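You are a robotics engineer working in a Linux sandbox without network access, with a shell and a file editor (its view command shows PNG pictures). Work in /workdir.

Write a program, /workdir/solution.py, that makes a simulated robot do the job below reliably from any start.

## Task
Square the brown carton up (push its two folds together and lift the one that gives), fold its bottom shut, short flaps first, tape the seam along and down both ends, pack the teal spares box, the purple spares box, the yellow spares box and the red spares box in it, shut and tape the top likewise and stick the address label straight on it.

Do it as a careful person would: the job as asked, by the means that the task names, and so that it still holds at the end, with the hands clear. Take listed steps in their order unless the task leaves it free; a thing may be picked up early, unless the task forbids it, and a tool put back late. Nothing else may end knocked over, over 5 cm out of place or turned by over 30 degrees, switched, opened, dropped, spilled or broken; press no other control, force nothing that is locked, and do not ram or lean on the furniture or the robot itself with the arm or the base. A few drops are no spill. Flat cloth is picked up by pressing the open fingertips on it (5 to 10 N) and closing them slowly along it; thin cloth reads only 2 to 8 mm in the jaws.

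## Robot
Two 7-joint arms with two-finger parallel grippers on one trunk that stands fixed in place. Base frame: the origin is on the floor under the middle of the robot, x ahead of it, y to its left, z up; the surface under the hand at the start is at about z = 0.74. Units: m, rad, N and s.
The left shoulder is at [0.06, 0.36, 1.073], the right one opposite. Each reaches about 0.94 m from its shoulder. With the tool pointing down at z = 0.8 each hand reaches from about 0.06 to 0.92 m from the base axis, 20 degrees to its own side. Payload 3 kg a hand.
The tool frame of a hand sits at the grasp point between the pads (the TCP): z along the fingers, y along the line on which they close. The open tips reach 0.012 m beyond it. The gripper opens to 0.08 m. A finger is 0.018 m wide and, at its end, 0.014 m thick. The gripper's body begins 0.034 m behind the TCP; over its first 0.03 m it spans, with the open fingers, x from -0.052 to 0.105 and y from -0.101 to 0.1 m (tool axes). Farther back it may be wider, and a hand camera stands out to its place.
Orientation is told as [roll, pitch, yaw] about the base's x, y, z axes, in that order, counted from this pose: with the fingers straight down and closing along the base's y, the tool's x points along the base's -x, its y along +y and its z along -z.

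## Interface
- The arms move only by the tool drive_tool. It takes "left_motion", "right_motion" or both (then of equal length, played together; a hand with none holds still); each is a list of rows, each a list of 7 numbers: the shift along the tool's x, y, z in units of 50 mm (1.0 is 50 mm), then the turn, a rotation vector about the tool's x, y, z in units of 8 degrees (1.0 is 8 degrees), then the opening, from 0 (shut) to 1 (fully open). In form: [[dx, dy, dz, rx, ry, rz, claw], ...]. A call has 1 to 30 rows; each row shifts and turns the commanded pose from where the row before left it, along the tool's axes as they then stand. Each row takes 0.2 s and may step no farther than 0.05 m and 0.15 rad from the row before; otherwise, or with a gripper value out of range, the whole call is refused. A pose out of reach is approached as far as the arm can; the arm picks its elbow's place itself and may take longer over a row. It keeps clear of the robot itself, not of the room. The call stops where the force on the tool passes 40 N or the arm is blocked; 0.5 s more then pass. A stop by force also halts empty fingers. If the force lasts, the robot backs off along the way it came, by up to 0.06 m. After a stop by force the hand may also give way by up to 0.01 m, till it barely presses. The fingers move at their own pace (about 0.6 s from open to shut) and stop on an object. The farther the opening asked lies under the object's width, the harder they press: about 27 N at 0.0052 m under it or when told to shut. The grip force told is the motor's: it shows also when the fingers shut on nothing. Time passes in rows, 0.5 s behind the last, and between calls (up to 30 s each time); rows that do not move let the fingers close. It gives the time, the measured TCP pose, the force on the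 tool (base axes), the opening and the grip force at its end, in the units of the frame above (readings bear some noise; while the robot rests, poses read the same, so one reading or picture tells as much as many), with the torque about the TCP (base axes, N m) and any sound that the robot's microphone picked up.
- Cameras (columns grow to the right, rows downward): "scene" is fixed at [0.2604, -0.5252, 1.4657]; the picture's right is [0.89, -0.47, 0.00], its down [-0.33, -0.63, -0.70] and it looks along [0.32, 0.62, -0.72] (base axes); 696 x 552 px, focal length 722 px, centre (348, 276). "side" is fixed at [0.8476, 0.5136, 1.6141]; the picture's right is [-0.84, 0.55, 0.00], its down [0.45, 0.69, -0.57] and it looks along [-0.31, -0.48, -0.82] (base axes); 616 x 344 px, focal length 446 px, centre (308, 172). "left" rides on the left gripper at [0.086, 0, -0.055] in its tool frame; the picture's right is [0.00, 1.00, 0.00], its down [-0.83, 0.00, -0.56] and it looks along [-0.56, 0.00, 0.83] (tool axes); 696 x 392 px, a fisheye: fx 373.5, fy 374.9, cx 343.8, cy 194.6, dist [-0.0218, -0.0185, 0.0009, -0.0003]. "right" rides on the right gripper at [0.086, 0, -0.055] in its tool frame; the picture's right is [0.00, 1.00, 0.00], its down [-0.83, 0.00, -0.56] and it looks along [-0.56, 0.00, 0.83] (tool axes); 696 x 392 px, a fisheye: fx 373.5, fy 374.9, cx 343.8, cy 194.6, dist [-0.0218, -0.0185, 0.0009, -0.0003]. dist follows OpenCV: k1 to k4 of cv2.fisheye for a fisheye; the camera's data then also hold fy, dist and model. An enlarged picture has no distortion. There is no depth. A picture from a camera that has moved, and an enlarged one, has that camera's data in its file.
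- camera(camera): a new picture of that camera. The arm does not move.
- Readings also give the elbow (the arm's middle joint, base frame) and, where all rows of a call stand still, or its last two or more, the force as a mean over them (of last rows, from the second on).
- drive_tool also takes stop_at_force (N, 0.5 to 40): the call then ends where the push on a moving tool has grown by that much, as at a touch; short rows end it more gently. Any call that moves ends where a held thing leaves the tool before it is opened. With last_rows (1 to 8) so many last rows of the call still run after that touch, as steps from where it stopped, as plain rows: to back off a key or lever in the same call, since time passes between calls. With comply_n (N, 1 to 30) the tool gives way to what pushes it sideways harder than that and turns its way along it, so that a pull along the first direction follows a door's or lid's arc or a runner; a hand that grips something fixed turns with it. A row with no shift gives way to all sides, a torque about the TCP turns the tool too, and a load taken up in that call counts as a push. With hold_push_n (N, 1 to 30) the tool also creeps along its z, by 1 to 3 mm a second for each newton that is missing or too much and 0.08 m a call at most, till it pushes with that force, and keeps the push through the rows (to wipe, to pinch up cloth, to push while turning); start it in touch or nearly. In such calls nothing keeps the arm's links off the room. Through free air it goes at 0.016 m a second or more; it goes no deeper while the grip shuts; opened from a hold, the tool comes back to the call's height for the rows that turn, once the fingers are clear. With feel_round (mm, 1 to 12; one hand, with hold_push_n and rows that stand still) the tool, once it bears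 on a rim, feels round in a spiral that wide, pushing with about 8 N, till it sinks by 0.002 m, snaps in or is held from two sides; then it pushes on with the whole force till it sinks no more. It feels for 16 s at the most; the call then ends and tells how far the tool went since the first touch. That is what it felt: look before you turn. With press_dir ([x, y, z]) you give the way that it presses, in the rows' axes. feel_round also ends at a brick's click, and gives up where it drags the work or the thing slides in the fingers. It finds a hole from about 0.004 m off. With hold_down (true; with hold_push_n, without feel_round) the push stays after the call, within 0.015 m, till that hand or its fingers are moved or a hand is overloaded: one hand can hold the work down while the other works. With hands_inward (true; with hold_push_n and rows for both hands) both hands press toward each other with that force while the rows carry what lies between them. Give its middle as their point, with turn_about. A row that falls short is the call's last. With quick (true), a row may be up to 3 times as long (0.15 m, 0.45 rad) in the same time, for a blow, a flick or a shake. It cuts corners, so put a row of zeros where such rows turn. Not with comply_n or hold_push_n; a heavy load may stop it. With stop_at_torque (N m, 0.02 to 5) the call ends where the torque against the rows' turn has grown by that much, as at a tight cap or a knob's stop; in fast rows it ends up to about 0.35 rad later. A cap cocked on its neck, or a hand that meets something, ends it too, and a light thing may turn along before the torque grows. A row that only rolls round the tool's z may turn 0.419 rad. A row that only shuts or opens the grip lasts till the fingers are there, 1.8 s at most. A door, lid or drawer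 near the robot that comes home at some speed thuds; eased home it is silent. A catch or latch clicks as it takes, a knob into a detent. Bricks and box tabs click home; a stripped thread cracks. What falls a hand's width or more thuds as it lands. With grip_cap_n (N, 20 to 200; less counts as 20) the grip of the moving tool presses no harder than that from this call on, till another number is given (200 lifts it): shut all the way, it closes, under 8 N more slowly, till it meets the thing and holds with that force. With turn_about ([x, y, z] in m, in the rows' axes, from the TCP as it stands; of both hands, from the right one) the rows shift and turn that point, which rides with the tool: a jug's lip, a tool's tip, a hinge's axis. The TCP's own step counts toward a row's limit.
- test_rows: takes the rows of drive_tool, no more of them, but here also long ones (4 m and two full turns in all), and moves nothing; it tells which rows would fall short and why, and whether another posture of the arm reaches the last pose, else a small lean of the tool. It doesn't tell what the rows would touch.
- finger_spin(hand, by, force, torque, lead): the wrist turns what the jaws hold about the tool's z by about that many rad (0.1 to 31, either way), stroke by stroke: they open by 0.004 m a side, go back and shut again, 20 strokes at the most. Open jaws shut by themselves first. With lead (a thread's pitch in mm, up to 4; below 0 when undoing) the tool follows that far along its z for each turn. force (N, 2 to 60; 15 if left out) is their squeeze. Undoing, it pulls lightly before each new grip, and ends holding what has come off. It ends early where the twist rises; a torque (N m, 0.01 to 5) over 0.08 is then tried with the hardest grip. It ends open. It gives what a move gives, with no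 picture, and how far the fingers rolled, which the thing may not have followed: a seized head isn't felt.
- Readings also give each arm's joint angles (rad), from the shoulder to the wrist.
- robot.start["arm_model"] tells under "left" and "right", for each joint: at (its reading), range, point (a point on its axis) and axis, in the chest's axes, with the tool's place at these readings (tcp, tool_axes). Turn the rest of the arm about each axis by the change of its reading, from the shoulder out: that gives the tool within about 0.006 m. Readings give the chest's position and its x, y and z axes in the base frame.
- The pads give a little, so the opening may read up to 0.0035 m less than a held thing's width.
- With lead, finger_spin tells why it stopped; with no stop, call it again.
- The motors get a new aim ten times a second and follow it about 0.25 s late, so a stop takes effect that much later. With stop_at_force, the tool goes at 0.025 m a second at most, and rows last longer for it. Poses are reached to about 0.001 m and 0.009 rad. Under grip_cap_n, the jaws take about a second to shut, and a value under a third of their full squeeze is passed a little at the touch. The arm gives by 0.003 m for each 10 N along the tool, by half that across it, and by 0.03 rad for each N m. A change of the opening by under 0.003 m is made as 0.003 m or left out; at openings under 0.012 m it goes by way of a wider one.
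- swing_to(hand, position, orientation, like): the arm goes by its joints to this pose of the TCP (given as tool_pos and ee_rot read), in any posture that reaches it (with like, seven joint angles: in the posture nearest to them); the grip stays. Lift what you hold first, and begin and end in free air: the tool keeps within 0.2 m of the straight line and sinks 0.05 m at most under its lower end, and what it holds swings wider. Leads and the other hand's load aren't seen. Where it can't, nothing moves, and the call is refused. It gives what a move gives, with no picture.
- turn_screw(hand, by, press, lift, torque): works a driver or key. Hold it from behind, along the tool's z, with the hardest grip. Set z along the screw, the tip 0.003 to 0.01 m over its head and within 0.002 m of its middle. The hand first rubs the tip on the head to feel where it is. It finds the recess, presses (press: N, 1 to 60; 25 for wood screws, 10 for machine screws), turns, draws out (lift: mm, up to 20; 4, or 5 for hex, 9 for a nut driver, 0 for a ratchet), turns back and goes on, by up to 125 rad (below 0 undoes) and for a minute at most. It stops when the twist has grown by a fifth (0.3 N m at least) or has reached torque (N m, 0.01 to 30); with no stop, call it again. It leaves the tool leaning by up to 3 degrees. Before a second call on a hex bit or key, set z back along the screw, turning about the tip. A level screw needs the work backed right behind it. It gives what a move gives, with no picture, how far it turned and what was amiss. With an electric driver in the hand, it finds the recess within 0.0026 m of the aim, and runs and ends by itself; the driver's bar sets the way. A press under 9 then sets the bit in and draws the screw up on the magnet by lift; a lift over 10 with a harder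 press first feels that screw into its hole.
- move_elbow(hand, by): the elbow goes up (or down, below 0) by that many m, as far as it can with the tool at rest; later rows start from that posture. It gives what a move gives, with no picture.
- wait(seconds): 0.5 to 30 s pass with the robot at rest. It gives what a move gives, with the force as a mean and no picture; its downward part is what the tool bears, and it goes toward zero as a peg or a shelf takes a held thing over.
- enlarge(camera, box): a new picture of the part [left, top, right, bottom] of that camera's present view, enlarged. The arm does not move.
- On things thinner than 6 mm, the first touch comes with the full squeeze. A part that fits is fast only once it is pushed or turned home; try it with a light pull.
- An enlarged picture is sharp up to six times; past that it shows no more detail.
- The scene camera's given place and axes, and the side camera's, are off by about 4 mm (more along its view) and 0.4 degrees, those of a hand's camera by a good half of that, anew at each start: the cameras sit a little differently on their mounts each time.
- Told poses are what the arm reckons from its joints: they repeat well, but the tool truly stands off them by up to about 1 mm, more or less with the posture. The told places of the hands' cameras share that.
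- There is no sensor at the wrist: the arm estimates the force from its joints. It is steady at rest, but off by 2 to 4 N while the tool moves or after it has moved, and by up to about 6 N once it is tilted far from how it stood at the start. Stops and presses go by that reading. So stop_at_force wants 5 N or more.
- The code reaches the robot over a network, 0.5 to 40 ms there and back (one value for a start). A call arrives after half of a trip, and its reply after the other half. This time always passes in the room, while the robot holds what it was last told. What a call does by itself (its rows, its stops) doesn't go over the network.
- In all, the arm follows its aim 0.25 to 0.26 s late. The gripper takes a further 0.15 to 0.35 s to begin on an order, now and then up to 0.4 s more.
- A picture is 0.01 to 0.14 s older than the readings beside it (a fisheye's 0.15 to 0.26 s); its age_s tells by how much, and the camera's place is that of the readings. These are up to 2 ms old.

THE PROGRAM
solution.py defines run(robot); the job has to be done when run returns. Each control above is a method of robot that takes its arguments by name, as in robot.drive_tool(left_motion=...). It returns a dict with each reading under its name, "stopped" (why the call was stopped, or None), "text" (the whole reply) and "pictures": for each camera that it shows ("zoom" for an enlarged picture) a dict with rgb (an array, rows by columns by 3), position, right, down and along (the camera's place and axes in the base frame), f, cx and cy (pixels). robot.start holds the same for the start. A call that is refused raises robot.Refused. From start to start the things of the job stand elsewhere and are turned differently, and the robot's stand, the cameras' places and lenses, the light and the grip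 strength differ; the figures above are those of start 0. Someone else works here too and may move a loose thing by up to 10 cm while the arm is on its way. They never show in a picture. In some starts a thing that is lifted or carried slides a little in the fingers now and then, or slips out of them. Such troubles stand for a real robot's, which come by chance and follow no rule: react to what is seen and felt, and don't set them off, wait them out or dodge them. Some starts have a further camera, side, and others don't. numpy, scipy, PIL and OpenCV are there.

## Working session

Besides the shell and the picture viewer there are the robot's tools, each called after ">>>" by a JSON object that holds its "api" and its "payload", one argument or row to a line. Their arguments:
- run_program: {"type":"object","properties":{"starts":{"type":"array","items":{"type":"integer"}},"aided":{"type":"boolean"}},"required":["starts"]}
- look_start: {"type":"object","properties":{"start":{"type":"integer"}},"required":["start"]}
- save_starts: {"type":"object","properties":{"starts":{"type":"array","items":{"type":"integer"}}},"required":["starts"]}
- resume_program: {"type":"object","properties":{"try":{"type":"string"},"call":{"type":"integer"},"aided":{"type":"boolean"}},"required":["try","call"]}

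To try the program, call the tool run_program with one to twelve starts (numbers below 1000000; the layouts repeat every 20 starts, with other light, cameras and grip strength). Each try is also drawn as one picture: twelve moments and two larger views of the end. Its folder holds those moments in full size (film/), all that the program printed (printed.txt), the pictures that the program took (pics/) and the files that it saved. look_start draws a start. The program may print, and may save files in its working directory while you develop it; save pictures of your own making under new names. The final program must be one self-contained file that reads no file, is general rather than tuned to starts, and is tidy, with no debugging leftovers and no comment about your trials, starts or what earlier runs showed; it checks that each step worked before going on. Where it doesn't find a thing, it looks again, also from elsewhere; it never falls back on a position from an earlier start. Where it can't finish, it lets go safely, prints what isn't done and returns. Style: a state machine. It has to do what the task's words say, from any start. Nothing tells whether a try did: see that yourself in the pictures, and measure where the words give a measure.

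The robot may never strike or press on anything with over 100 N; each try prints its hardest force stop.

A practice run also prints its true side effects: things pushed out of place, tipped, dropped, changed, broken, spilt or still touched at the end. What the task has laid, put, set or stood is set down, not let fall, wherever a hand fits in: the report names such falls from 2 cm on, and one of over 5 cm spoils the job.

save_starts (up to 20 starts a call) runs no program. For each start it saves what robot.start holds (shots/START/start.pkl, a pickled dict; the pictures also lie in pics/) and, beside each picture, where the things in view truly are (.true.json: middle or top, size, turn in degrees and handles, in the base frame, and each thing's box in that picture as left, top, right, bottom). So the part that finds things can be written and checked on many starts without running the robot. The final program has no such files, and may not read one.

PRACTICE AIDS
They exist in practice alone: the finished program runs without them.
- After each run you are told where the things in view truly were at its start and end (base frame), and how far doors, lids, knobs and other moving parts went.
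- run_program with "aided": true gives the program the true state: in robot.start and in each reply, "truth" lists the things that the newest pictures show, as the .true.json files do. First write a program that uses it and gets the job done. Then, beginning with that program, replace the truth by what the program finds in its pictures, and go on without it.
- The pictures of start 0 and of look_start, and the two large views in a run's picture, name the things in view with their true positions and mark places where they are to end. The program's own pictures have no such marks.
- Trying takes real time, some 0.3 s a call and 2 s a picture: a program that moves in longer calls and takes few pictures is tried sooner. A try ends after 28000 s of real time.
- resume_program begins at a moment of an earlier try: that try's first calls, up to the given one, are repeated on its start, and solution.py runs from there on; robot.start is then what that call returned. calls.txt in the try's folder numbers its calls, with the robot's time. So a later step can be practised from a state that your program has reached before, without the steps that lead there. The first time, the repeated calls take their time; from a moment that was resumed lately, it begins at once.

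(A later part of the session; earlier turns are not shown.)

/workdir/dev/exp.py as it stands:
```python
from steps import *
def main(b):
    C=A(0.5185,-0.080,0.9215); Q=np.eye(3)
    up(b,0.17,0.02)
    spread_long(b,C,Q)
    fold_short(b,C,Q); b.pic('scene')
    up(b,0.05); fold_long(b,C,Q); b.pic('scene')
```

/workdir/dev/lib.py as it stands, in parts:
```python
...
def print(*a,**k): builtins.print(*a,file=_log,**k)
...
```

View /workdir/v/m.png

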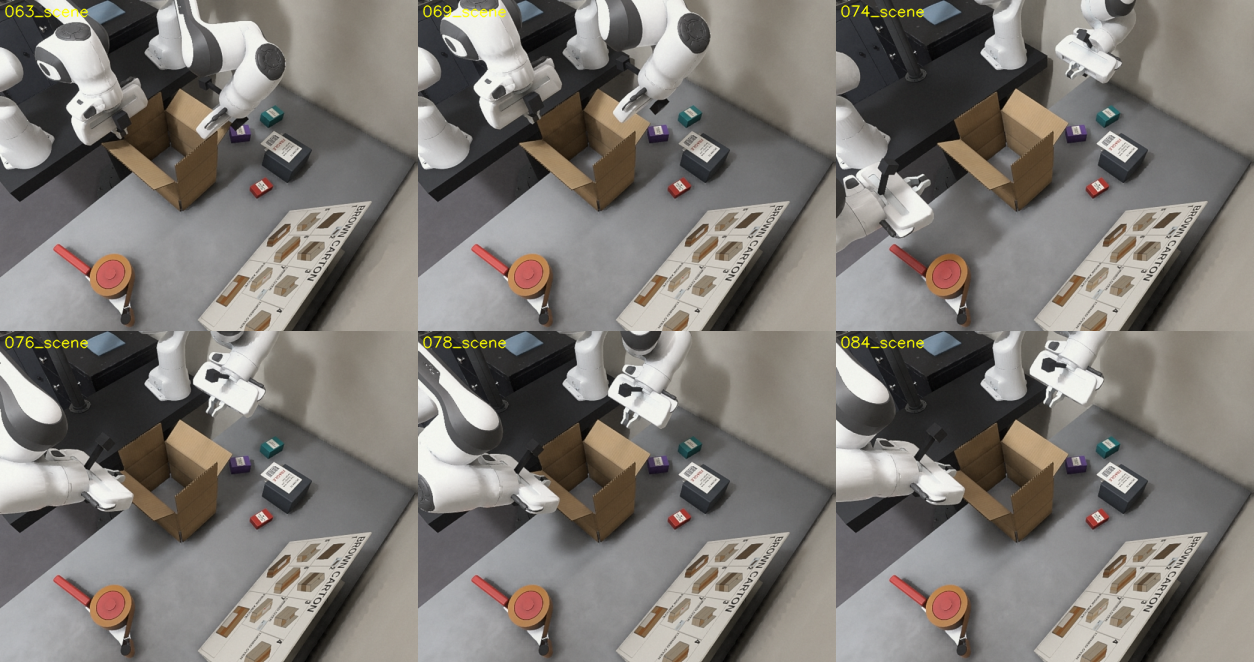

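```bash
cd /workdir; ls; cat solution.py; cat dev/lib0.py; cat dev/lib.py
```

```text
dev
pics
runs
shots
solution.py
start0
v
import sys; sys.path.insert(0,'/workdir/dev')
import exp
def run(robot):
    try: exp.main(exp.Bot(robot))
    except exp.Halt: exp.print('HALT')
import numpy as np, cv2, json, pickle
from scipy.spatial.transform import Rotation as Rot
R0 = np.diag([-1.0, 1.0, -1.0])
def rpy2R(e): return Rot.from_euler('xyz', e).as_matrix() @ R0
def R2rpy(R): return Rot.from_matrix(R @ R0).as_euler('xyz')
def Rz(a): return Rot.from_euler('z', a).as_matrix()
def Ry(a): return Rot.from_euler('y', a).as_matrix()
def Rx(a): return Rot.from_euler('x', a).as_matrix()
D = np.pi/180
class Bot:
    def __init__(s, robot):
        s.r = robot; s.last = robot.start
        s.grip = {h: min(1.0, s.last[h+'_grip_width']/0.08) for h in ('left','right')}
    def pose(s, h): return np.array(s.last[h+'_tool_pos']), rpy2R(s.last[h+'_ee_rot'])
    def rows(s, h, wps, step=0.045, ang=0.14):
        p, R = s.pose(h); out=[]
        for (q, Q, g) in wps:
            q = p if q is None else np.array(q, float); Q = R if Q is None else Q
            if g is not None: s.grip[h]=g
            rv = Rot.from_matrix(R.T@Q).as_rotvec()
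            n = max(1, int(np.ceil(np.linalg.norm(q-p)/step)), int(np.ceil(np.linalg.norm(rv)/ang)))
            d = (q-p)/n; dR = Rot.from_rotvec(rv/n).as_matrix()
            for i in range(n):
                out.append([*(R.T@d/0.05), *(rv/n/(8*D)), s.grip[h]]); R = R@dR
            p = q; R = Q
        return [[float(x) for x in r] for r in out]
    def go(s, h, p=None, R=None, g=None, step=0.045, ang=0.14, **kw):
        rows = s.rows(h, [(p,R,g)], step, ang)
        for i in range(0,len(rows),30):
            s.last = s.r.drive_tool(**{h+'_motion': rows[i:i+30]}, **kw)
            if s.last['stopped']: print('STOP', s.last['stopped']); break
        return s.last
CAM_T = np.array([0.086,0,-0.055])
def cam_pose(target, dist, yaw, pitch, off=-12*D):
    """tool pose so that the camera looks at target (off: target this far above picture centre)"""
    R = Rz(yaw)@Ry(pitch)@R0
    a = 34.3*D+off
    d = R@np.array([-np.sin(a),0,np.cos(a)])
    return np.array(target)-dist*d-R@CAM_T, R
def proj(pic, P):
    P=np.asarray(P,float); q=P-np.array(pic['position'])
    x,y,z=q@np.array(pic['right']),q@np.array(pic['down']),q@np.array(pic['along'])
    if pic.get('model')=='fisheye':
        r=np.hypot(x,y); th=np.arctan2(r,z); k=pic['dist']
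        td=th*(1+k[0]*th**2+k[1]*th**4+k[2]*th**6+k[3]*th**8); s=td/np.maximum(r,1e-9)
        return np.stack([pic['f']*x*s+pic['cx'],pic['fy']*y*s+pic['cy']],-1)
    return np.stack([pic['f']*x/z+pic['cx'],pic.get('fy',pic['f'])*y/z+pic['cy']],-1)
def ray(pic, uv):
    uv=np.asarray(uv,float); x=(uv[...,0]-pic['cx'])/pic['f']; y=(uv[...,1]-pic['cy'])/pic.get('fy',pic['f'])
    if pic.get('model')=='fisheye':
        td=np.hypot(x,y); th=td.copy(); k=pic['dist']
        for _ in range(8): th=td/(1+k[0]*th**2+k[1]*th**4+k[2]*th**6+k[3]*th**8)
        s=np.sin(th)/np.maximum(td,1e-9); x,y,z=x*s,y*s,np.cos(th)
    else: z=np.ones_like(x)
    d=x[...,None]*np.array(pic['right'])+y[...,None]*np.array(pic['down'])+z[...,None]*np.array(pic['along'])
    return d/np.linalg.norm(d,axis=-1,keepdims=True)
def onplane(pic, uv, z):
    d=ray(pic,uv); p=np.array(pic['position']); return p+d*((z-p[2])/d[...,2])[...,None]
def loadpic(f):
    p=json.load(open(f[:-4]+'.json')); p['rgb']=cv2.imread(f)[...,::-1].copy(); return p
def zoom(robot, h, P, w):
    pic=robot.camera(camera=h)['pictures'][h]
    u,v=proj(pic,P); H,W=pic['rgb'].shape[:2]; hh=w*H/W
    l=np.clip(u-w/2,0,W-w); t=np.clip(v-hh/2,0,H-hh)
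    return robot.enlarge(camera=h, box=[int(l),int(t),int(l+w),int(t+hh)])
import sys; sys.path.insert(0,'/workdir/dev')
import numpy as np, cv2, json, pickle, time
from scipy.spatial.transform import Rotation as Rot
from lib0 import R0,rpy2R,R2rpy,Rx,Ry,Rz,D,cam_pose,proj,ray,onplane,loadpic,CAM_T
np.set_printoptions(precision=4,suppress=True,linewidth=200)
A=lambda *a: np.array(a,float)
HANDS=('left','right')
def axis_rot(ax,a): ax=np.asarray(ax,float); return Rot.from_rotvec(ax/np.linalg.norm(ax)*a).as_matrix()
def frame(z,x=None,y=None):
    z=np.asarray(z,float); z=z/np.linalg.norm(z)
    if x is not None:
        x=np.asarray(x,float); x=x-z*(x@z); x/=np.linalg.norm(x); y=np.cross(z,x)
    else:
        y=np.asarray(y,float); y=y-z*(y@z); y/=np.linalg.norm(y); x=np.cross(y,z)
    return np.stack([x,y,z],1)
import os
_log=open('log.txt','a',buffering=1) if '/runs/' in os.getcwd() else sys.stdout
import builtins
def print(*a,**k): builtins.print(*a,file=_log,**k)
class Halt(Exception): pass
class Bot:
    strict=True
    def __init__(s, robot):
        s.r = robot; s.last = robot.start; s.T={}; s.pics=dict(robot.start.get('pictures') or {})
        s.grip = {h: (1.0 if s.last[h+'_grip_width']>0.078 else 0.0 if s.last[h+'_gripper_force']>5 else s.last[h+'_grip_width']/0.08) for h in HANDS}
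        s.cmd = {h: s.pose(h) for h in HANDS}; s.note(s.last); s.n=0
    def note(s,r):
        s.last=r if 'time' in r else s.last
        s.fresh=set()
        for t in r.get('truth') or []: s.T[t['name']]=t; s.fresh.add(t['name'])
        return r
    def pose(s, h): return np.array(s.last[h+'_tool_pos']), rpy2R(s.last[h+'_ee_rot'])
    def F(s,h): return np.array(s.last[h+'_force'])
    def move(s, left=None, right=None, step=0.04, ang=0.12, hold=0, base='cmd', **kw):
        """waypoints: lists of (p,R,g); same count for both hands"""
        W={h:(w if isinstance(w,list) else [w]) for h,w in (('left',left),('right',right)) if w is not None}
        cur={h:(s.pose(h) if base=='meas' else s.cmd[h]) for h in W}; rows={h:[] for h in W}
        for k in range(max(len(w) for w in W.values())):
            seg={}; n=1
            for h in W:
                w=W[h][min(k,len(W[h])-1)]; w=tuple(w)+(None,)*(3-len(w))
                p,R=cur[h]; q=p if w[0] is None else np.array(w[0],float); Q=R if w[1] is None else w[1]
                if w[2] is not None: s.grip[h]=w[2]
                rv=Rot.from_matrix(R.T@Q).as_rotvec(); seg[h]=(q,Q,rv)
                n=max(n,int(np.ceil(np.linalg.norm(q-p)/step-1e-6)),int(np.ceil(np.linalg.norm(rv)/ang-1e-6)))
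            for h in W:
                p,R=cur[h]; q,Q,rv=seg[h]; d=(q-p)/n; dR=Rot.from_rotvec(rv/n).as_matrix()
                for i in range(n):
                    rows[h].append([float(x) for x in (*(R.T@d/0.05),*(rv/n/(8*D)),s.grip[h])]); R=R@dR
                cur[h]=(q,Q)
        for h in W: rows[h]+= [[0,0,0,0,0,0,float(s.grip[h])]]*hold
        N=len(next(iter(rows.values())))
        for i in range(0,N,30):
            s.note(s.r.drive_tool(**{h+'_motion':rows[h][i:i+30] for h in W},**kw)); s.n+=1
            if s.last['stopped']:
                print('STOP',s.last['stopped'][:90])
                for h in W: cur[h]=s.pose(h)
                if 'limit' in s.last['stopped'] and s.strict: s.pic('scene'); raise Halt()
                break
        for h in W: s.cmd[h]=cur[h]
        for h in W:
            e=np.linalg.norm(s.pose(h)[0]-cur[h][0]); a=np.linalg.norm(Rot.from_matrix(s.pose(h)[1].T@cur[h][1]).as_rotvec())
            if e>0.008 or a>0.06: print(f'  off {h} {e:.3f} {a:.2f}',[l for l in s.last['text'].split('\n') if ':' not in l or 'short' in l or 'sound' in l])
        return s.last
    def go(s,h,p=None,R=None,g=None,**kw): return s.move(**{h:(p,R,g)},**kw)
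    def swing(s,h,p,R,like=None):
        kw={} if like is None else dict(like=[float(x) for x in like])
        s.note(s.r.swing_to(hand=h,position=[float(x) for x in p],orientation=[float(x) for x in R2rpy(R)],**kw)); s.cmd[h]=(np.array(p),R); s.n+=1
    def wait(s,t): s.n+=1; return s.note(s.r.wait(seconds=t))
    def pic(s,c):
        s.n+=1; r=s.r.camera(camera=c); s.note(r); s.pics[c]=r['pictures'][c]; return s.pics[c]
    def zoom(s,c,P,w):
        p=s.pics[c] if c in('scene','side') and c in s.pics else s.pic(c)
        u,v=proj(p,P); H,W=p['rgb'].shape[:2]; w=min(w,H)
        l=np.clip(u-w/2,0,W-w); t=np.clip(v-w/2,0,H-w); s.n+=1
        return s.r.enlarge(camera=c,box=[int(l),int(t),int(l+w),int(t+w)])['pictures']['zoom']
    def ang(s):
        o=[]
        for n in ['right wall','left wall','back wall']+[f'{a} {b} flap' for b in('bottom','top') for a in ('left','right','front','back')]:
            k='brown carton '+n; t=s.T.get(k)
            o.append(''.join(w[0] for w in n.split()[:2])+('='+f"{t['now']:.4g}" if t and k in s.fresh else '?'))
        c=s.T.get('brown carton')
        return ' '.join(o)+(f" C={c['centre']} yaw {c['yaw']} tilt {c['tilt']}" if c else '')
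    def show(s,tag,hands=HANDS,carton=True):
        L=s.last
        print(f"[{s.n}|{L['time']:.0f}s] {tag}:",' '.join(f"{h[0].upper()} {np.round(L[h+'_tool_pos'],3).tolist()} F={L[h+'_force']}".replace(', ',' ') for h in hands), ('| '+s.ang()) if carton else '',[l for l in L['text'].split('\n') if 'sound' in l or 'heard' in l] or '')
```

```bash
cd /workdir; cat dev/steps.py; cat dev/exp.py; cat dev/kin.py; cat /tmp/k1.py; cat dev/m.py; cat dev/L
```

```text
from lib import *
def carton_frame(b):
    c=b.T['brown carton']; C=A(*c['centre']); C[2]=0.74; Q=Rz((c['yaw']+90)*D)
    return (lambda x,y,z: C+Q@A(x,y,z)),Q
def wall(b):
    for n in ('left','right'):
        if f'brown carton {n} wall' in b.fresh: return b.T[f'brown carton {n} wall']['now']
    return 180-b.T['brown carton back wall']['now']
ROLLER=A(0.141,-0.050,0.0); BLADE=A(0.130,-0.0245,0); HANDLE_Y=-0.017
def gun_frame(b):
    t=b.T['red tape gun']; G=A(*t['centre']); return G,Rz(t['yaw']*D)
def gunstate(b):
    t=b.T['red tape gun']; p,R=b.pose('right')
    return f"gun{'' if 'red tape gun' in b.fresh else '(stale)'} c={np.round(R.T@(A(*t['centre'])-p)*1000)} F={b.F('right')} T={b.last['right_wrist_torque']}"
EDGE=A(0.009,0,0.012)
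def diamond(W,Q,a,be,yB,g=0.6,drop=0.0):
    """both tool poses for wall angle a, roll be (deg), lower corner at yB"""
    pre=np.interp(a,[2,8,20,40,70],[0.013,0.011,0.004,0.002,0.001]); t=0.0035
    al,ar=be*D,(a-be)*D
    zB=t*max(np.cos(al),np.cos(ar))
    out=[]
    for s,l,own,oth,d in ((1,0.22,al,ar,0.002),(-1,0.16,ar,al,0.007+drop)):
        lean=np.clip(oth/D-28,0,52)
        R=Q@Rx(-s*lean*D)@Rz(s*90*D)@R0
        y=yB+s*(l*np.cos(own)+t*np.sin(max(own,oth))-pre); z=zB+l*np.sin(own)
        out.append((W(0,y,z)-R@(EDGE-A(0,0,d)),R,g))
    return out
def roll(a): return np.interp(a,[0,16,60,180],[0,0,30,90])
def square(b,amax,ret=90,dwell=0):
    W,Q=carton_frame(b); g=0.6
    l,r=diamond(W,Q,2,0,-0.11)
    def st(tag): print(tag,b.F('left'),b.F('right'),'ang',wall(b),b.T['brown carton']['centre'],b.T['brown carton']['tilt'],b.T['brown carton']['yaw'])
    b.move(left=[(W(0,0.13,0.1),l[1],g),(W(0,0.13,0.02),),(W(0,0.121,0.0135),)],right=[(W(0,-0.29,0.1),r[1],g),(W(0,-0.29,0.025),),(W(0,-0.282,0.0145),)])
    b.move(left=l,right=r,step=0.003,hold=1)
    yB=lambda a: np.interp(a,[2,30,130],[-0.11,-0.11,-0.13])
    drop=lambda a: np.interp(a,[30,90],[0,0.003])
    def run(P,tag): b.move(left=[p[0] for p in P],right=[p[1] for p in P],hold=2); st(tag)
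    for a0,a1,n in ((2,20,12),(20,amax,26)):
        run([diamond(W,Q,a,roll(a),yB(a),drop=drop(a)) for a in np.linspace(a0,a1,n+1)[1:]],f'arc {a1}')
    if dwell: b.wait(dwell); st('dwell')
    b.pic('scene')
    run([diamond(W,Q,a,roll(a),yB(amax),drop=0.003) for a in np.linspace(amax,100,int((amax-100)/4)+2)[1:]],'back')
    run([diamond(W,Q,np.interp(u,[0,1],[100,ret]),np.interp(u,[0,1],[50,9]),np.interp(u,[0,1],[yB(amax),-0.18]),drop=0.003) for u in np.linspace(0,1,16)[1:]],'down')
    b.pic('scene')
    b.move(left=(b.cmd['left'][0]+Q@A(0,0.02,-0.004),),step=0.004,hold=2); st('left off')
    b.move(left=(b.cmd['left'][0]+Q@A(0,0.05,0.1),),right=(b.cmd['right'][0]+Q@A(0,-0.05,0.03),),step=0.01,hold=2); st('right off')
    b.wait(10); st('10 s'); b.pic('scene')

def square2(b,amax=131,dwell=45):
    W,Q=carton_frame(b); g=0.6
    l,r=diamond(W,Q,2,0,-0.11)
    def st(tag): print(tag,b.F('left'),b.F('right'),'ang',wall(b),b.T['brown carton']['centre'],b.T['brown carton']['tilt'],b.T['brown carton']['yaw'])
    b.move(left=[(W(0,0.13,0.1),l[1],g),(W(0,0.13,0.02),),(W(0,0.121,0.0135),)],right=[(W(0,-0.29,0.1),r[1],g),(W(0,-0.29,0.025),),(W(0,-0.282,0.0145),)])
    b.move(left=l,right=r,step=0.003,hold=1)
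    yB=lambda a: np.interp(a,[2,40,70,130],[-0.11,-0.11,-0.085,0.01])
    drop=lambda a: np.interp(a,[60,131],[0,0.003])
    def run(P,tag): b.move(left=[p[0] for p in P],right=[p[1] for p in P],hold=2); st(tag)
    for a0,a1,n in ((2,20,12),(20,amax,26)):
        run([diamond(W,Q,a,roll(a),yB(a),drop=drop(a)) for a in np.linspace(a0,a1,n+1)[1:]],f'arc {a1}')
    while dwell>0: b.wait(min(dwell,30)); dwell-=30
    P=[]
    for u in np.linspace(0,1,26)[1:]:
        a=np.interp(u,[0,0.4,1],[amax,108,93]); ar=np.interp(u,[0,0.4,1],[amax/2,45,12])
        P.append(diamond(W,Q,a,a-ar,0.01,drop=0.003))
    run(P,'down')
    b.pic('scene')
    yF=0.01-0.006
    Rl=b.cmd['left'][1]
    b.move(right=(b.cmd['right'][0]+Q@A(0,-0.04,0),),left=(W(0,yF-0.002,0.2225)-Rl@EDGE,),step=0.004,hold=2); st('off')
    b.move(left=[(W(0,yF+0.015,0.226)-Rl@EDGE,),(W(0,yF+0.015,0.205)-Rl@EDGE,)],hold=1); st('unhooked')
    P=W(0,yF-0.082,0.125)
    l0,r0=wall_grip(W(0,yF-0.082,0.19),Q,0.095,0,0.6); l,_=wall_grip(P,Q,0.092,-45*D); _,r=wall_grip(P,Q,0.10,-45*D)
    _,r0=wall_grip(W(0,yF-0.082,0.11),Q,0.11,0,0.6)
    b.move(left=[l0,l],right=[r0,r],step=0.02,hold=2); st('ready')
    b.pic('scene'); b.show('sq')
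    return P,Q

TAU=18*D
def wall_grip(P,Q,half,swing,g=1.0):
    """both poses with the fingertips on walls at P +- half along Q's y"""
    out=[]
    for s in (1,-1):
        R=Q@Ry(swing)@frame(A(0,-s*np.cos(TAU),-np.sin(TAU)),x=A(0,0,1))
        out.append((P+Q@A(0,s*half,0)-R@EDGE,R,g))
    return out
def carton_mid(b):
    """middle and axes of the tube from truth of walls"""
    T=b.T; f=A(*T['brown carton']['centre'])
    k='brown carton back wall'; return (f+A(*T[k]['centre']))/2
def turn(b,P,yaw,s0,P1,yaw1=0.0,lift=0.06,pre=0.0035,approach=True):
    Q=Rz(yaw); s0=s0*D
    if approach:
        l,r=wall_grip(P,Q,0.082+0.03,s0)
        b.move(left=[(l[0]+A(0,0.02,0.04),l[1],1.0),l],right=[(r[0]+A(0,-0.02,0.04),r[1],1.0),r])
    l,r=wall_grip(P,Q,0.082+0.004,s0); b.move(left=l,right=r,step=0.01,hold=2); b.show('near')
    l,r=wall_grip(P,Q,0.082-pre,s0); b.move(left=l,right=r,step=0.002,hold=2); b.show('squeezed'); b.pic('scene')
    top=max(P[2],P1[2])+lift; L=[]
    Pa=A(P[0],P[1],top); Pb=A(P1[0],P1[1],top)
    L.append(wall_grip(Pa,Q,0.082-pre,s0))
    for u in np.linspace(0,1,16)[1:]: L.append(wall_grip(Pa+(Pb-Pa)*u,Rz(yaw+(yaw1-yaw)*u),0.082-pre,s0+u*90*D))
    L.append(wall_grip(P1+A(0,0,0.006),Rz(yaw1),0.082-pre,s0+90*D))
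    b.move(left=[p[0] for p in L],right=[p[1] for p in L],step=0.015,hold=2); b.show('turned'); b.pic('scene')
    l,r=wall_grip(P1,Rz(yaw1),0.082-pre,s0+90*D); b.move(left=l,right=r,step=0.002,hold=2); b.show('down')
    l,r=wall_grip(P1,Rz(yaw1),0.082+0.03,s0+90*D); b.move(left=l,right=r,step=0.008,hold=1); b.show('off'); b.pic('scene')

def lean_R(Q,s,lean): return Q@Rx(-s*lean*D)@Rz(s*90*D)@R0
def flap_pose(H,out,th,r,R,side,gap=0.0,g=0.0):
    """fingertip on a flap hinged at H, folded inward by th (deg); side +1: on its outer face"""
    th=th*D; Z=A(0,0,1); u=Z*np.cos(th)-out*np.sin(th); m=side*(out*np.cos(th)+Z*np.sin(th))
    h=0.009*abs(m@R[:,0])+(0.014+0.04*g)*abs(m@R[:,1])
    return (H+r*u+(0.00175+h+gap)*m-0.012*R[:,2],R,g)
def both(b,f,seq,**kw):
    L=[f(1,*a) for a in seq]; Rr=[f(-1,*a) for a in seq]; return b.move(left=L,right=Rr,**kw)
def up(b,dz,dy=0.0,**kw): b.move(left=(b.cmd['left'][0]+A(0,dy,dz),),right=(b.cmd['right'][0]+A(0,-dy,dz),),**kw)
def spread_long(b,C,Q,to=-100,dwell=3):
    """C: middle of the carton at the height of the long flaps' hinges"""
    f=lambda s,th,r,gap: flap_pose(C+Q@A(0,s*0.082,0),Q@A(0,s,0),th,r,lean_R(Q,s,42),-1,gap)
    g=lambda s,th,r,gap,dz: (f(s,th,r,gap)[0]+A(0,0,dz),)+f(s,th,r,gap)[1:]
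    both(b,g,[(0,0.06,0.012,0.06)]); both(b,f,[(0,0.062,0.02)]+[(t,0.055,0) for t in np.linspace(-10,to,10)],step=0.015,hold=2); b.show('spread')
    b.wait(dwell); both(b,f,[(t,0.06,0.004) for t in np.linspace(to,-30,4)],step=0.02); up(b,0.05,hold=2); b.show('spread, free')
def fold_short(b,C,Q,to=130,dwell=20):
    f=lambda s,th,r,gap: flap_pose(C+Q@A(s*0.112,0,-0.004),Q@A(s,0,0),th,r,Q@Ry((25 if s>0 else -10)*D)@R0,1,gap)
    g=lambda s,th,r,gap,dz: (f(s,th,r,gap)[0]+A(0,0,dz),)+f(s,th,r,gap)[1:]
    both(b,lambda s:(C+Q@A(s*0.15,s*0.12,0.15),f(s,0,0.06,0)[1],0),[()]); both(b,g,[(0,0.06,0.015,0.05),(0,0.06,0.015,0)]); b.pic('scene')
    both(b,f,[(t,np.interp(t,[0,90,130],[0.06,0.05,0.04]),0) for t in np.linspace(0,to,14)],step=0.012,hold=2); b.show('short in'); b.pic('scene')
    b.wait(dwell); b.show('dwell'); up(b,0.06,step=0.01,hold=2); b.show('short free'); b.wait(10); b.show('10 s')

def fold_long(b,C,Q,dwell=20,th0=-62):
    def f(s,th,r,gap): return flap_pose(C+Q@A(0,s*0.082,0),Q@A(0,s,0),th,r,lean_R(Q,s,np.interp(th,[-60,0,90],[75,55,50])),1,gap)
    both(b,lambda s:(C+Q@A(0,s*0.2,0.12),f(s,0,0.06,0)[1],0),[()])
    both(b,lambda s:(f(s,th0,0.06,0.015)[0]+Q@A(0,s*0.05,0),f(s,th0,0.06,0)[1],0),[()]); both(b,f,[(th0,0.06,0.015)]); b.pic('scene')
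    both(b,f,[(t,np.interp(t,[0,90],[0.06,0.05]),0) for t in np.linspace(th0,45,12)],step=0.012,hold=2); b.show('long 45'); b.pic('scene')
    both(b,f,[(t,np.interp(t,[0,90],[0.06,0.05]),0) for t in np.linspace(50,91,7)],step=0.012,hold=2); b.show('long in'); b.pic('scene')
    b.wait(dwell); up(b,0.06,0.02,step=0.01,hold=2); b.show('long free'); b.wait(10); b.show('10 s')
from steps import *
def main(b):
    C=A(0.5185,-0.080,0.9215); Q=np.eye(3)
    up(b,0.17,0.02)
    spread_long(b,C,Q)
    fold_short(b,C,Q); b.pic('scene')
    up(b,0.05); fold_long(b,C,Q); b.pic('scene')
import numpy as np, pickle
from scipy.spatial.transform import Rotation as Rot
_s=pickle.load(open('/workdir/shots/19/start.pkl','rb'))
def _rot(a,t):
    K=np.array([[0,-a[2],a[1]],[a[2],0,-a[0]],[-a[1],a[0],0]]); return np.eye(3)+np.sin(t)*K+(1-np.cos(t))*K@K
class Arm:
    def __init__(s,h,start=_s):
        m=start['arm_model'][h]; s.q0=np.array(m['at']); s.lim=np.array(m['range']); o=np.array(start['chest position'])
        s.P=np.array(m['point'])+o; s.A=np.array(m['axis']); s.A/=np.linalg.norm(s.A,axis=1,keepdims=True)
        s.t=np.array(m['tcp'])+o; s.R=np.array(m['tool_axes']).T; u,_,v=np.linalg.svd(s.R); s.R=u@v
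    def fk(s,q):
        R=np.eye(3); t=np.zeros(3); P=[];Ax=[]
        for i in range(7):
            P.append(R@s.P[i]+t); Ax.append(R@s.A[i])
            Q=_rot(s.A[i],q[i]-s.q0[i]); t=t+R@(s.P[i]-Q@s.P[i]); R=R@Q
        return R@s.t+t,R@s.R,np.array(P),np.array(Ax)
    def ik(s,p,R,q,it=60,centre=0.15):
        q=np.array(q,float); mid=s.lim.mean(1); hw=(s.lim[:,1]-s.lim[:,0])/2
        for k in range(it):
            t,Q,P,Ax=s.fk(q); e=np.r_[p-t,0.3*Rot.from_matrix(R@Q.T).as_rotvec()]
            J=np.vstack([np.cross(Ax,t-P).T,0.3*Ax.T]); Ji=J.T@np.linalg.inv(J@J.T+1e-4*np.eye(6))
            x=(q-mid)/hw; g=-centre*x**5*(k<it-8)
            dq=Ji@e+(np.eye(7)-Ji@J)@g; n=np.abs(dq).max()
            q=np.clip(q+dq*min(1,0.3/max(n,1e-9)),s.lim[:,0],s.lim[:,1])
            if n<1e-4: break
        return q,np.linalg.norm(e)
    def margin(s,q): return np.minimum(q-s.lim[:,0],s.lim[:,1]-q).min()
    def sols(s,p,R,n=30,seed=0):
        rng=np.random.default_rng(seed); out=[]
        for _ in range(n):
            q,e=s.ik(np.array(p,float),R,rng.uniform(s.lim[:,0],s.lim[:,1])*[.6,.5,.6,1,1,1,1],it=120)
            if e<2e-3 and all(np.abs(q-o).max()>0.8 for o in out): out.append(q)
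        return sorted(out,key=lambda q:-s.margin(q))
ARM={h:Arm(h) for h in('left','right')}
import sys; sys.path.insert(0,'/workdir/dev')
from lib import *
from kin import ARM
print(ARM['left'].lim.T, ARM['right'].lim.T)
def path(h,poses,q=None):
    a=ARM[h]; q=a.q0.copy() if q is None else q; p0,R0_,_,_=a.fk(q)
    # interpolate from home
    p,R=poses[0]; rv=Rot.from_matrix(R0_.T@R).as_rotvec()
    for u in np.linspace(0,1,15): q,e=a.ik(p0+(p-p0)*u,R0_@Rot.from_rotvec(rv*u).as_matrix(),q,it=20)
    out=[]
    for p,R in poses:
        q,e=a.ik(p,R,q,it=30); out.append((round(a.margin(q),2),round(e,3),int(np.argmin(np.minimum(q-a.lim[:,0],a.lim[:,1]-q)))+1))
    return out,q
if __name__=='__main__':
  for tau,cam in ((30,1),(45,-1),(30,-1)):
    for h,s in (('left',1),('right',-1)):
        n=A(0,-s,0); z=n*np.cos(tau*D)+A(0,0,-1)*np.sin(tau*D); R=frame(z,x=A(0,0,cam))
        P=[(A(0.55,-0.08+s*0.09,0.88),Ry(a*D)@R) for a in range(-75,76,15)]
        o,q=path(h,P); print(tau,cam,h,[x[0] if x[1]<0.003 else 'X' for x in o],[x[2] for x in o])
import sys,glob,cv2,argparse,json
sys.path.insert(0,'/workdir/dev')
from montage import montage
ap=argparse.ArgumentParser(); ap.add_argument('run'); ap.add_argument('pat',nargs='*',default=['*']); ap.add_argument('-c',type=int,default=3); ap.add_argument('-s',type=float,default=0.7); ap.add_argument('-a',type=int,default=0); ap.add_argument('-b',type=int,default=None); ap.add_argument('-d',default='pics'); ap.add_argument('-o',default='m')
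a=ap.parse_args()
d=sorted(glob.glob('/workdir/runs/*'))[-1] if a.run=='L' else glob.glob(f'/workdir/runs/{int(a.run):03d}_*')[0]
fs=sorted(set(f for p in a.pat for f in glob.glob(f'{d}/{a.d}/*{p}*') if f.endswith(('.png','.jpg')) and not f.split('/')[-1].startswith('000_')))[a.a:a.b]
def rd(f):
    i=cv2.imread(f)
    try:
        if json.load(open(f[:-4]+'.json'))['down'][2]>0: i=i[::-1,::-1].copy()
    except Exception: pass
    return i
cv2.imwrite(f'/workdir/v/{a.o}.png',montage([rd(f) for f in fs],min(a.c,len(fs)),a.s,[f.split('/')[-1][:-4] for f in fs])); print(d,len(fs))
#!/bin/bash
n=${1:-$(ls /workdir/runs | tail -1 | cut -c1-3)}; n=$(printf %03d $((10#$n)))
for d in /workdir/runs/${n}_*; do echo "== $d"; cat $d/log.txt; done
```

```bash
cd /workdir; dev/L 31; ls runs/031*/ runs/031*/pics; cat runs/029_start19/calls.txt | cut -c1-150 | tail -8; python3 -c "
import json
d=json.load(open('/workdir/shots/19/pics/000_scene.true.json'))
for t in (d if isinstance(d,list) else d.get('things',d)): print(t)
"
```

```text
== /workdir/runs/031_start19
[3|120s] spread: L [0.519 0.064 0.929] F=[-1.1 -4.2 6.7] R [0.519 -0.225 0.929] F=[1.3 3.3 4.6] | rw=89 lw=89 bw=91 lb=0 rb=0.3 fb=-100.1 bb=-99.1 lt? rt? ft=0.4 bt=0.2 C=[0.519, 0.004, 0.871] yaw -180.0 tilt 90 
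[6|127s] spread, free: L [0.52 0.028 1.04] F=[-1.1 -0.8 0.5] R [0.518 -0.187 1.04] F=[2.1 0.9 -0.3] | rw=89 lw=89 bw=91 lb=0 rb=0.3 fb=-56.9 bb=-56.3 lt? rt? ft=0.6 bt=0.3 C=[0.519, 0.004, 0.871] yaw -180.0 tilt 90 
  off left 0.145 0.01 ['left hand out of reach, approached as far as the arm can: row 1 (row 1: the arm is stretched; short by 0.03 m and 0.0 rad)']
  off right 0.118 0.00 ['left hand out of reach, approached as far as the arm can: row 1 (row 1: the arm is stretched; short by 0.03 m and 0.0 rad)']
  off left 0.145 0.01 []
  off right 0.118 0.00 []
[10|136s] short in: L [0.607 0.04 0.992] F=[-1.9 -0.2 1.9] R [0.433 -0.171 0.985] F=[1.6 -0.5 0.4] | rw=89 lw=89 bw=91 lb=0 rb=0.3 fb=-56.9 bb=-56.3 lt? rt=0.8 ft? bt=0.3 C=[0.519, 0.004, 0.871] yaw -180.0 tilt 90 
[12|156s] dwell: L [0.607 0.04 0.992] F=[-2.0 -0.3 1.8] R [0.433 -0.171 0.985] F=[1.7 -0.5 0.4] | rw=89 lw=89 bw=91 lb=0 rb=0.3 fb=-56.9 bb=-56.3 lt? rt=0.8 ft? bt=0.3 C=[0.519, 0.004, 0.871] yaw -180.0 tilt 90 
  off left 0.145 0.01 []
  off right 0.118 0.00 []
[13|159s] short free: L [0.607 0.039 1.052] F=[-0.4 -0.4 1.0] R [0.432 -0.171 1.044] F=[1.8 0.0 -0.2] | rw=89 lw=89 bw=91 lb=0 rb=0.3 fb=-56.9 bb=-56.3 lt? rt=0.8 ft? bt=0.3 C=[0.519, 0.004, 0.871] yaw -180.0 tilt 90 
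[14|169s] 10 s: L [0.607 0.039 1.052] F=[-0.3 -0.4 1.0] R [0.432 -0.171 1.044] F=[1.8 0.0 -0.3] | rw=89 lw=89 bw=91 lb=0 rb=0.3 fb=-56.9 bb=-56.3 lt? rt=0.8 ft? bt=0.3 C=[0.519, 0.004, 0.871] yaw -180.0 tilt 90 
  off left 0.145 0.01 []
  off right 0.118 0.00 []
  off left 0.145 0.00 []
  off right 0.117 0.01 []
  off left 0.146 0.01 []
  off right 0.117 0.00 []
  off left 0.145 0.01 []
  off right 0.117 0.00 []
  off left 0.145 0.01 []
  off right 0.117 0.01 []
[21|180s] long 45: L [0.528 0.094 1.052] F=[0.1 -1.7 2.2] R [0.51 -0.225 1.044] F=[1.3 1.2 1.2] | rw=89 lw=89 bw=91 lb=0 rb=0.3 fb=-56.9 bb=-56.3 lt? rt? ft=0.6 bt=0.3 C=[0.519, 0.004, 0.871] yaw -180.0 tilt 90 
  off left 0.146 0.01 []
  off right 0.117 0.00 []
[23|182s] long in: L [0.527 0.081 1.019] F=[0.0 -2.4 1.8] R [0.51 -0.211 1.012] F=[1.5 1.2 -0.2] | rw=89 lw=89 bw=91 lb=0 rb=0.3 fb=-56.9 bb=-56.3 lt? rt? ft=0.6 bt=0.3 C=[0.519, 0.004, 0.871] yaw -180.0 tilt 90 
  off left 0.146 0.01 []
  off right 0.118 0.00 []
[26|205s] long free: L [0.527 0.101 1.08] F=[-0.3 -1.5 0.0] R [0.511 -0.232 1.072] F=[1.9 -0.6 1.5] | rw=89 lw=89 bw=91 lb=0 rb=0.3 fb=-56.9 bb=-56.3 lt? rt? ft=0.6 bt=0.3 C=[0.519, 0.004, 0.871] yaw -180.0 tilt 90 
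[27|215s] 10 s: L [0.527 0.101 1.08] F=[-0.3 -1.4 0.0] R [0.511 -0.232 1.072] F=[1.9 -0.6 1.5] | rw=89 lw=89 bw=91 lb=0 rb=0.3 fb=-56.9 bb=-56.3 lt? rt? ft=0.6 bt=0.3 C=[0.519, 0.004, 0.871] yaw -180.0 tilt 90 
runs/031_start19/:
calls.txt
film
film.png
log.txt
pics
printed.txt
solution.py

runs/031_start19/pics:
050_scene.json
050_scene.png
061_scene.json
061_scene.png
063_scene.json
063_scene.png
069_scene.json
069_scene.png
074_scene.json
074_scene.png
076_scene.json
076_scene.png
078_scene.json
078_scene.png
084_scene.json
084_scene.png
28 101.8 s drive_tool
29 103.5 s drive_tool
30 103.6 s camera
31 109.3 s drive_tool
32 109.3 s camera
33 110.9 s drive_tool
34 112.6 s drive_tool
35 112.6 s camera
{'name': 'brown carton', 'centre': [0.573, -0.035, 0.742], 'size': [0.22, 0.101, 0.004], 'yaw': -90.0, 'tilt': 0, 'foot_top_z': [0.74, 0.743]}
{'name': 'teal spares box', 'centre': [0.604, 0.352, 0.76], 'size': [0.05, 0.075, 0.04], 'yaw': 169.0, 'tilt': 0, 'foot_top_z': [0.74, 0.78], 'box': [433, 175, 474, 214]}
{'name': 'brown carton inside', 'top': [0.528, -0.035, 0.823], 'size': [0.208, 0.148], 'yaw': -90.0}
{'name': 'purple spares box', 'centre': [0.569, 0.201, 0.761], 'size': [0.046, 0.07, 0.042], 'yaw': 141.0, 'tilt': 0, 'foot_top_z': [0.74, 0.782], 'box': [382, 208, 418, 239]}
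{'name': 'yellow spares box', 'centre': [0.436, 0.169, 0.756], 'size': [0.048, 0.048, 0.032], 'yaw': 78.0, 'tilt': 0, 'foot_top_z': [0.74, 0.772], 'box': [331, 187, 360, 218]}
{'name': 'red spares box', 'centre': [0.763, 0.076, 0.752], 'size': [0.04, 0.065, 0.025], 'yaw': 166.0, 'tilt': 0, 'foot_top_z': [0.74, 0.765], 'box': [416, 296, 455, 331]}
{'name': 'address label', 'centre': [0.73, 0.215, 0.815], 'size': [0.076, 0.114, 0.0], 'yaw': -90.0, 'tilt': 0, 'foot_top_z': [0.814, 0.816], 'box': [434, 218, 503, 271]}
{'name': 'brown carton back wall', 'centre': [0.573, -0.195, 0.751], 'moves': 'turns', 'axis': [-1.0, 0.0, 0.0], 'pivot': [0.573, -0.305, 0.749], 'now': 178.0, 'shut_open': [90.0, 0.0], 'box': [205, 294, 328, 406]}
{'name': 'brown carton back top flap', 'centre': [0.664, -0.195, 0.751], 'handles': [[0.697, -0.195, 0.751]], 'moves': 'turns', 'axis': [0.0, 1.0, 0.0], 'pivot': [0.624, -0.195, 0.751], 'now': 0.0, 'shut_open': [90.0, 0.0], 'box': [243, 326, 358, 436]}
{'name': 'brown carton back bottom flap', 'centre': [0.482, -0.195, 0.751], 'handles': [[0.449, -0.231, 0.751]], 'moves': 'turns', 'axis': [0.0, -1.0, 0.0], 'pivot': [0.522, -0.195, 0.751], 'now': 0.0, 'shut_open': [90.0, 0.0], 'box': [180, 280, 290, 368]}
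{'name': 'brown carton front top flap', 'centre': [0.664, -0.035, 0.742], 'handles': [[0.697, -0.035, 0.742]], 'moves': 'turns', 'axis': [0.0, -1.0, 0.0], 'pivot': [0.624, -0.035, 0.742], 'now': 0.0, 'shut_open': [90.0, 0.0], 'box': [328, 299, 410, 373]}
{'name': 'brown carton left wall', 'centre': [0.573, -0.005, 0.748], 'moves': 'turns', 'axis': [-1.0, 0.0, 0.0], 'pivot': [0.573, -0.085, 0.749], 'now': 2.0, 'shut_open': [90.0, 0.0], 'box': [293, 250, 380, 323]}
{'name': 'brown carton left top flap', 'centre': [0.66, -0.005, 0.748], 'handles': [[0.693, -0.005, 0.748]], 'moves': 'turns', 'axis': [0.0, 1.0, -0.03], 'pivot': [0.62, -0.005, 0.748], 'now': 0.0, 'shut_open': [90.0, 0.0], 'box': [328, 276, 409, 348]}
{'name': 'red tape gun', 'centre': [0.604, -0.441, 0.769], 'size': [0.307, 0.125, 0.058], 'yaw': 10.0, 'tilt': 0, 'foot_top_z': [0.74, 0.798], 'handles': [[0.515, -0.474, 0.769]], 'box': [89, 407, 225, 545]}
{'name': 'brown carton front bottom flap', 'centre': [0.482, -0.035, 0.742], 'handles': [[0.449, 0.001, 0.742]], 'moves': 'turns', 'axis': [0.0, 1.0, 0.0], 'pivot': [0.522, -0.035, 0.742], 'now': 0.0, 'shut_open': [90.0, 0.0], 'box': [280, 233, 316, 295]}
{'name': 'brown carton left bottom flap', 'centre': [0.486, -0.005, 0.748], 'handles': [[0.453, -0.031, 0.749]], 'moves': 'turns', 'axis': [0.0, -1.0, 0.03], 'pivot': [0.526, -0.005, 0.748], 'now': 0.0, 'shut_open': [90.0, 0.0], 'box': [282, 232, 345, 295]}
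```

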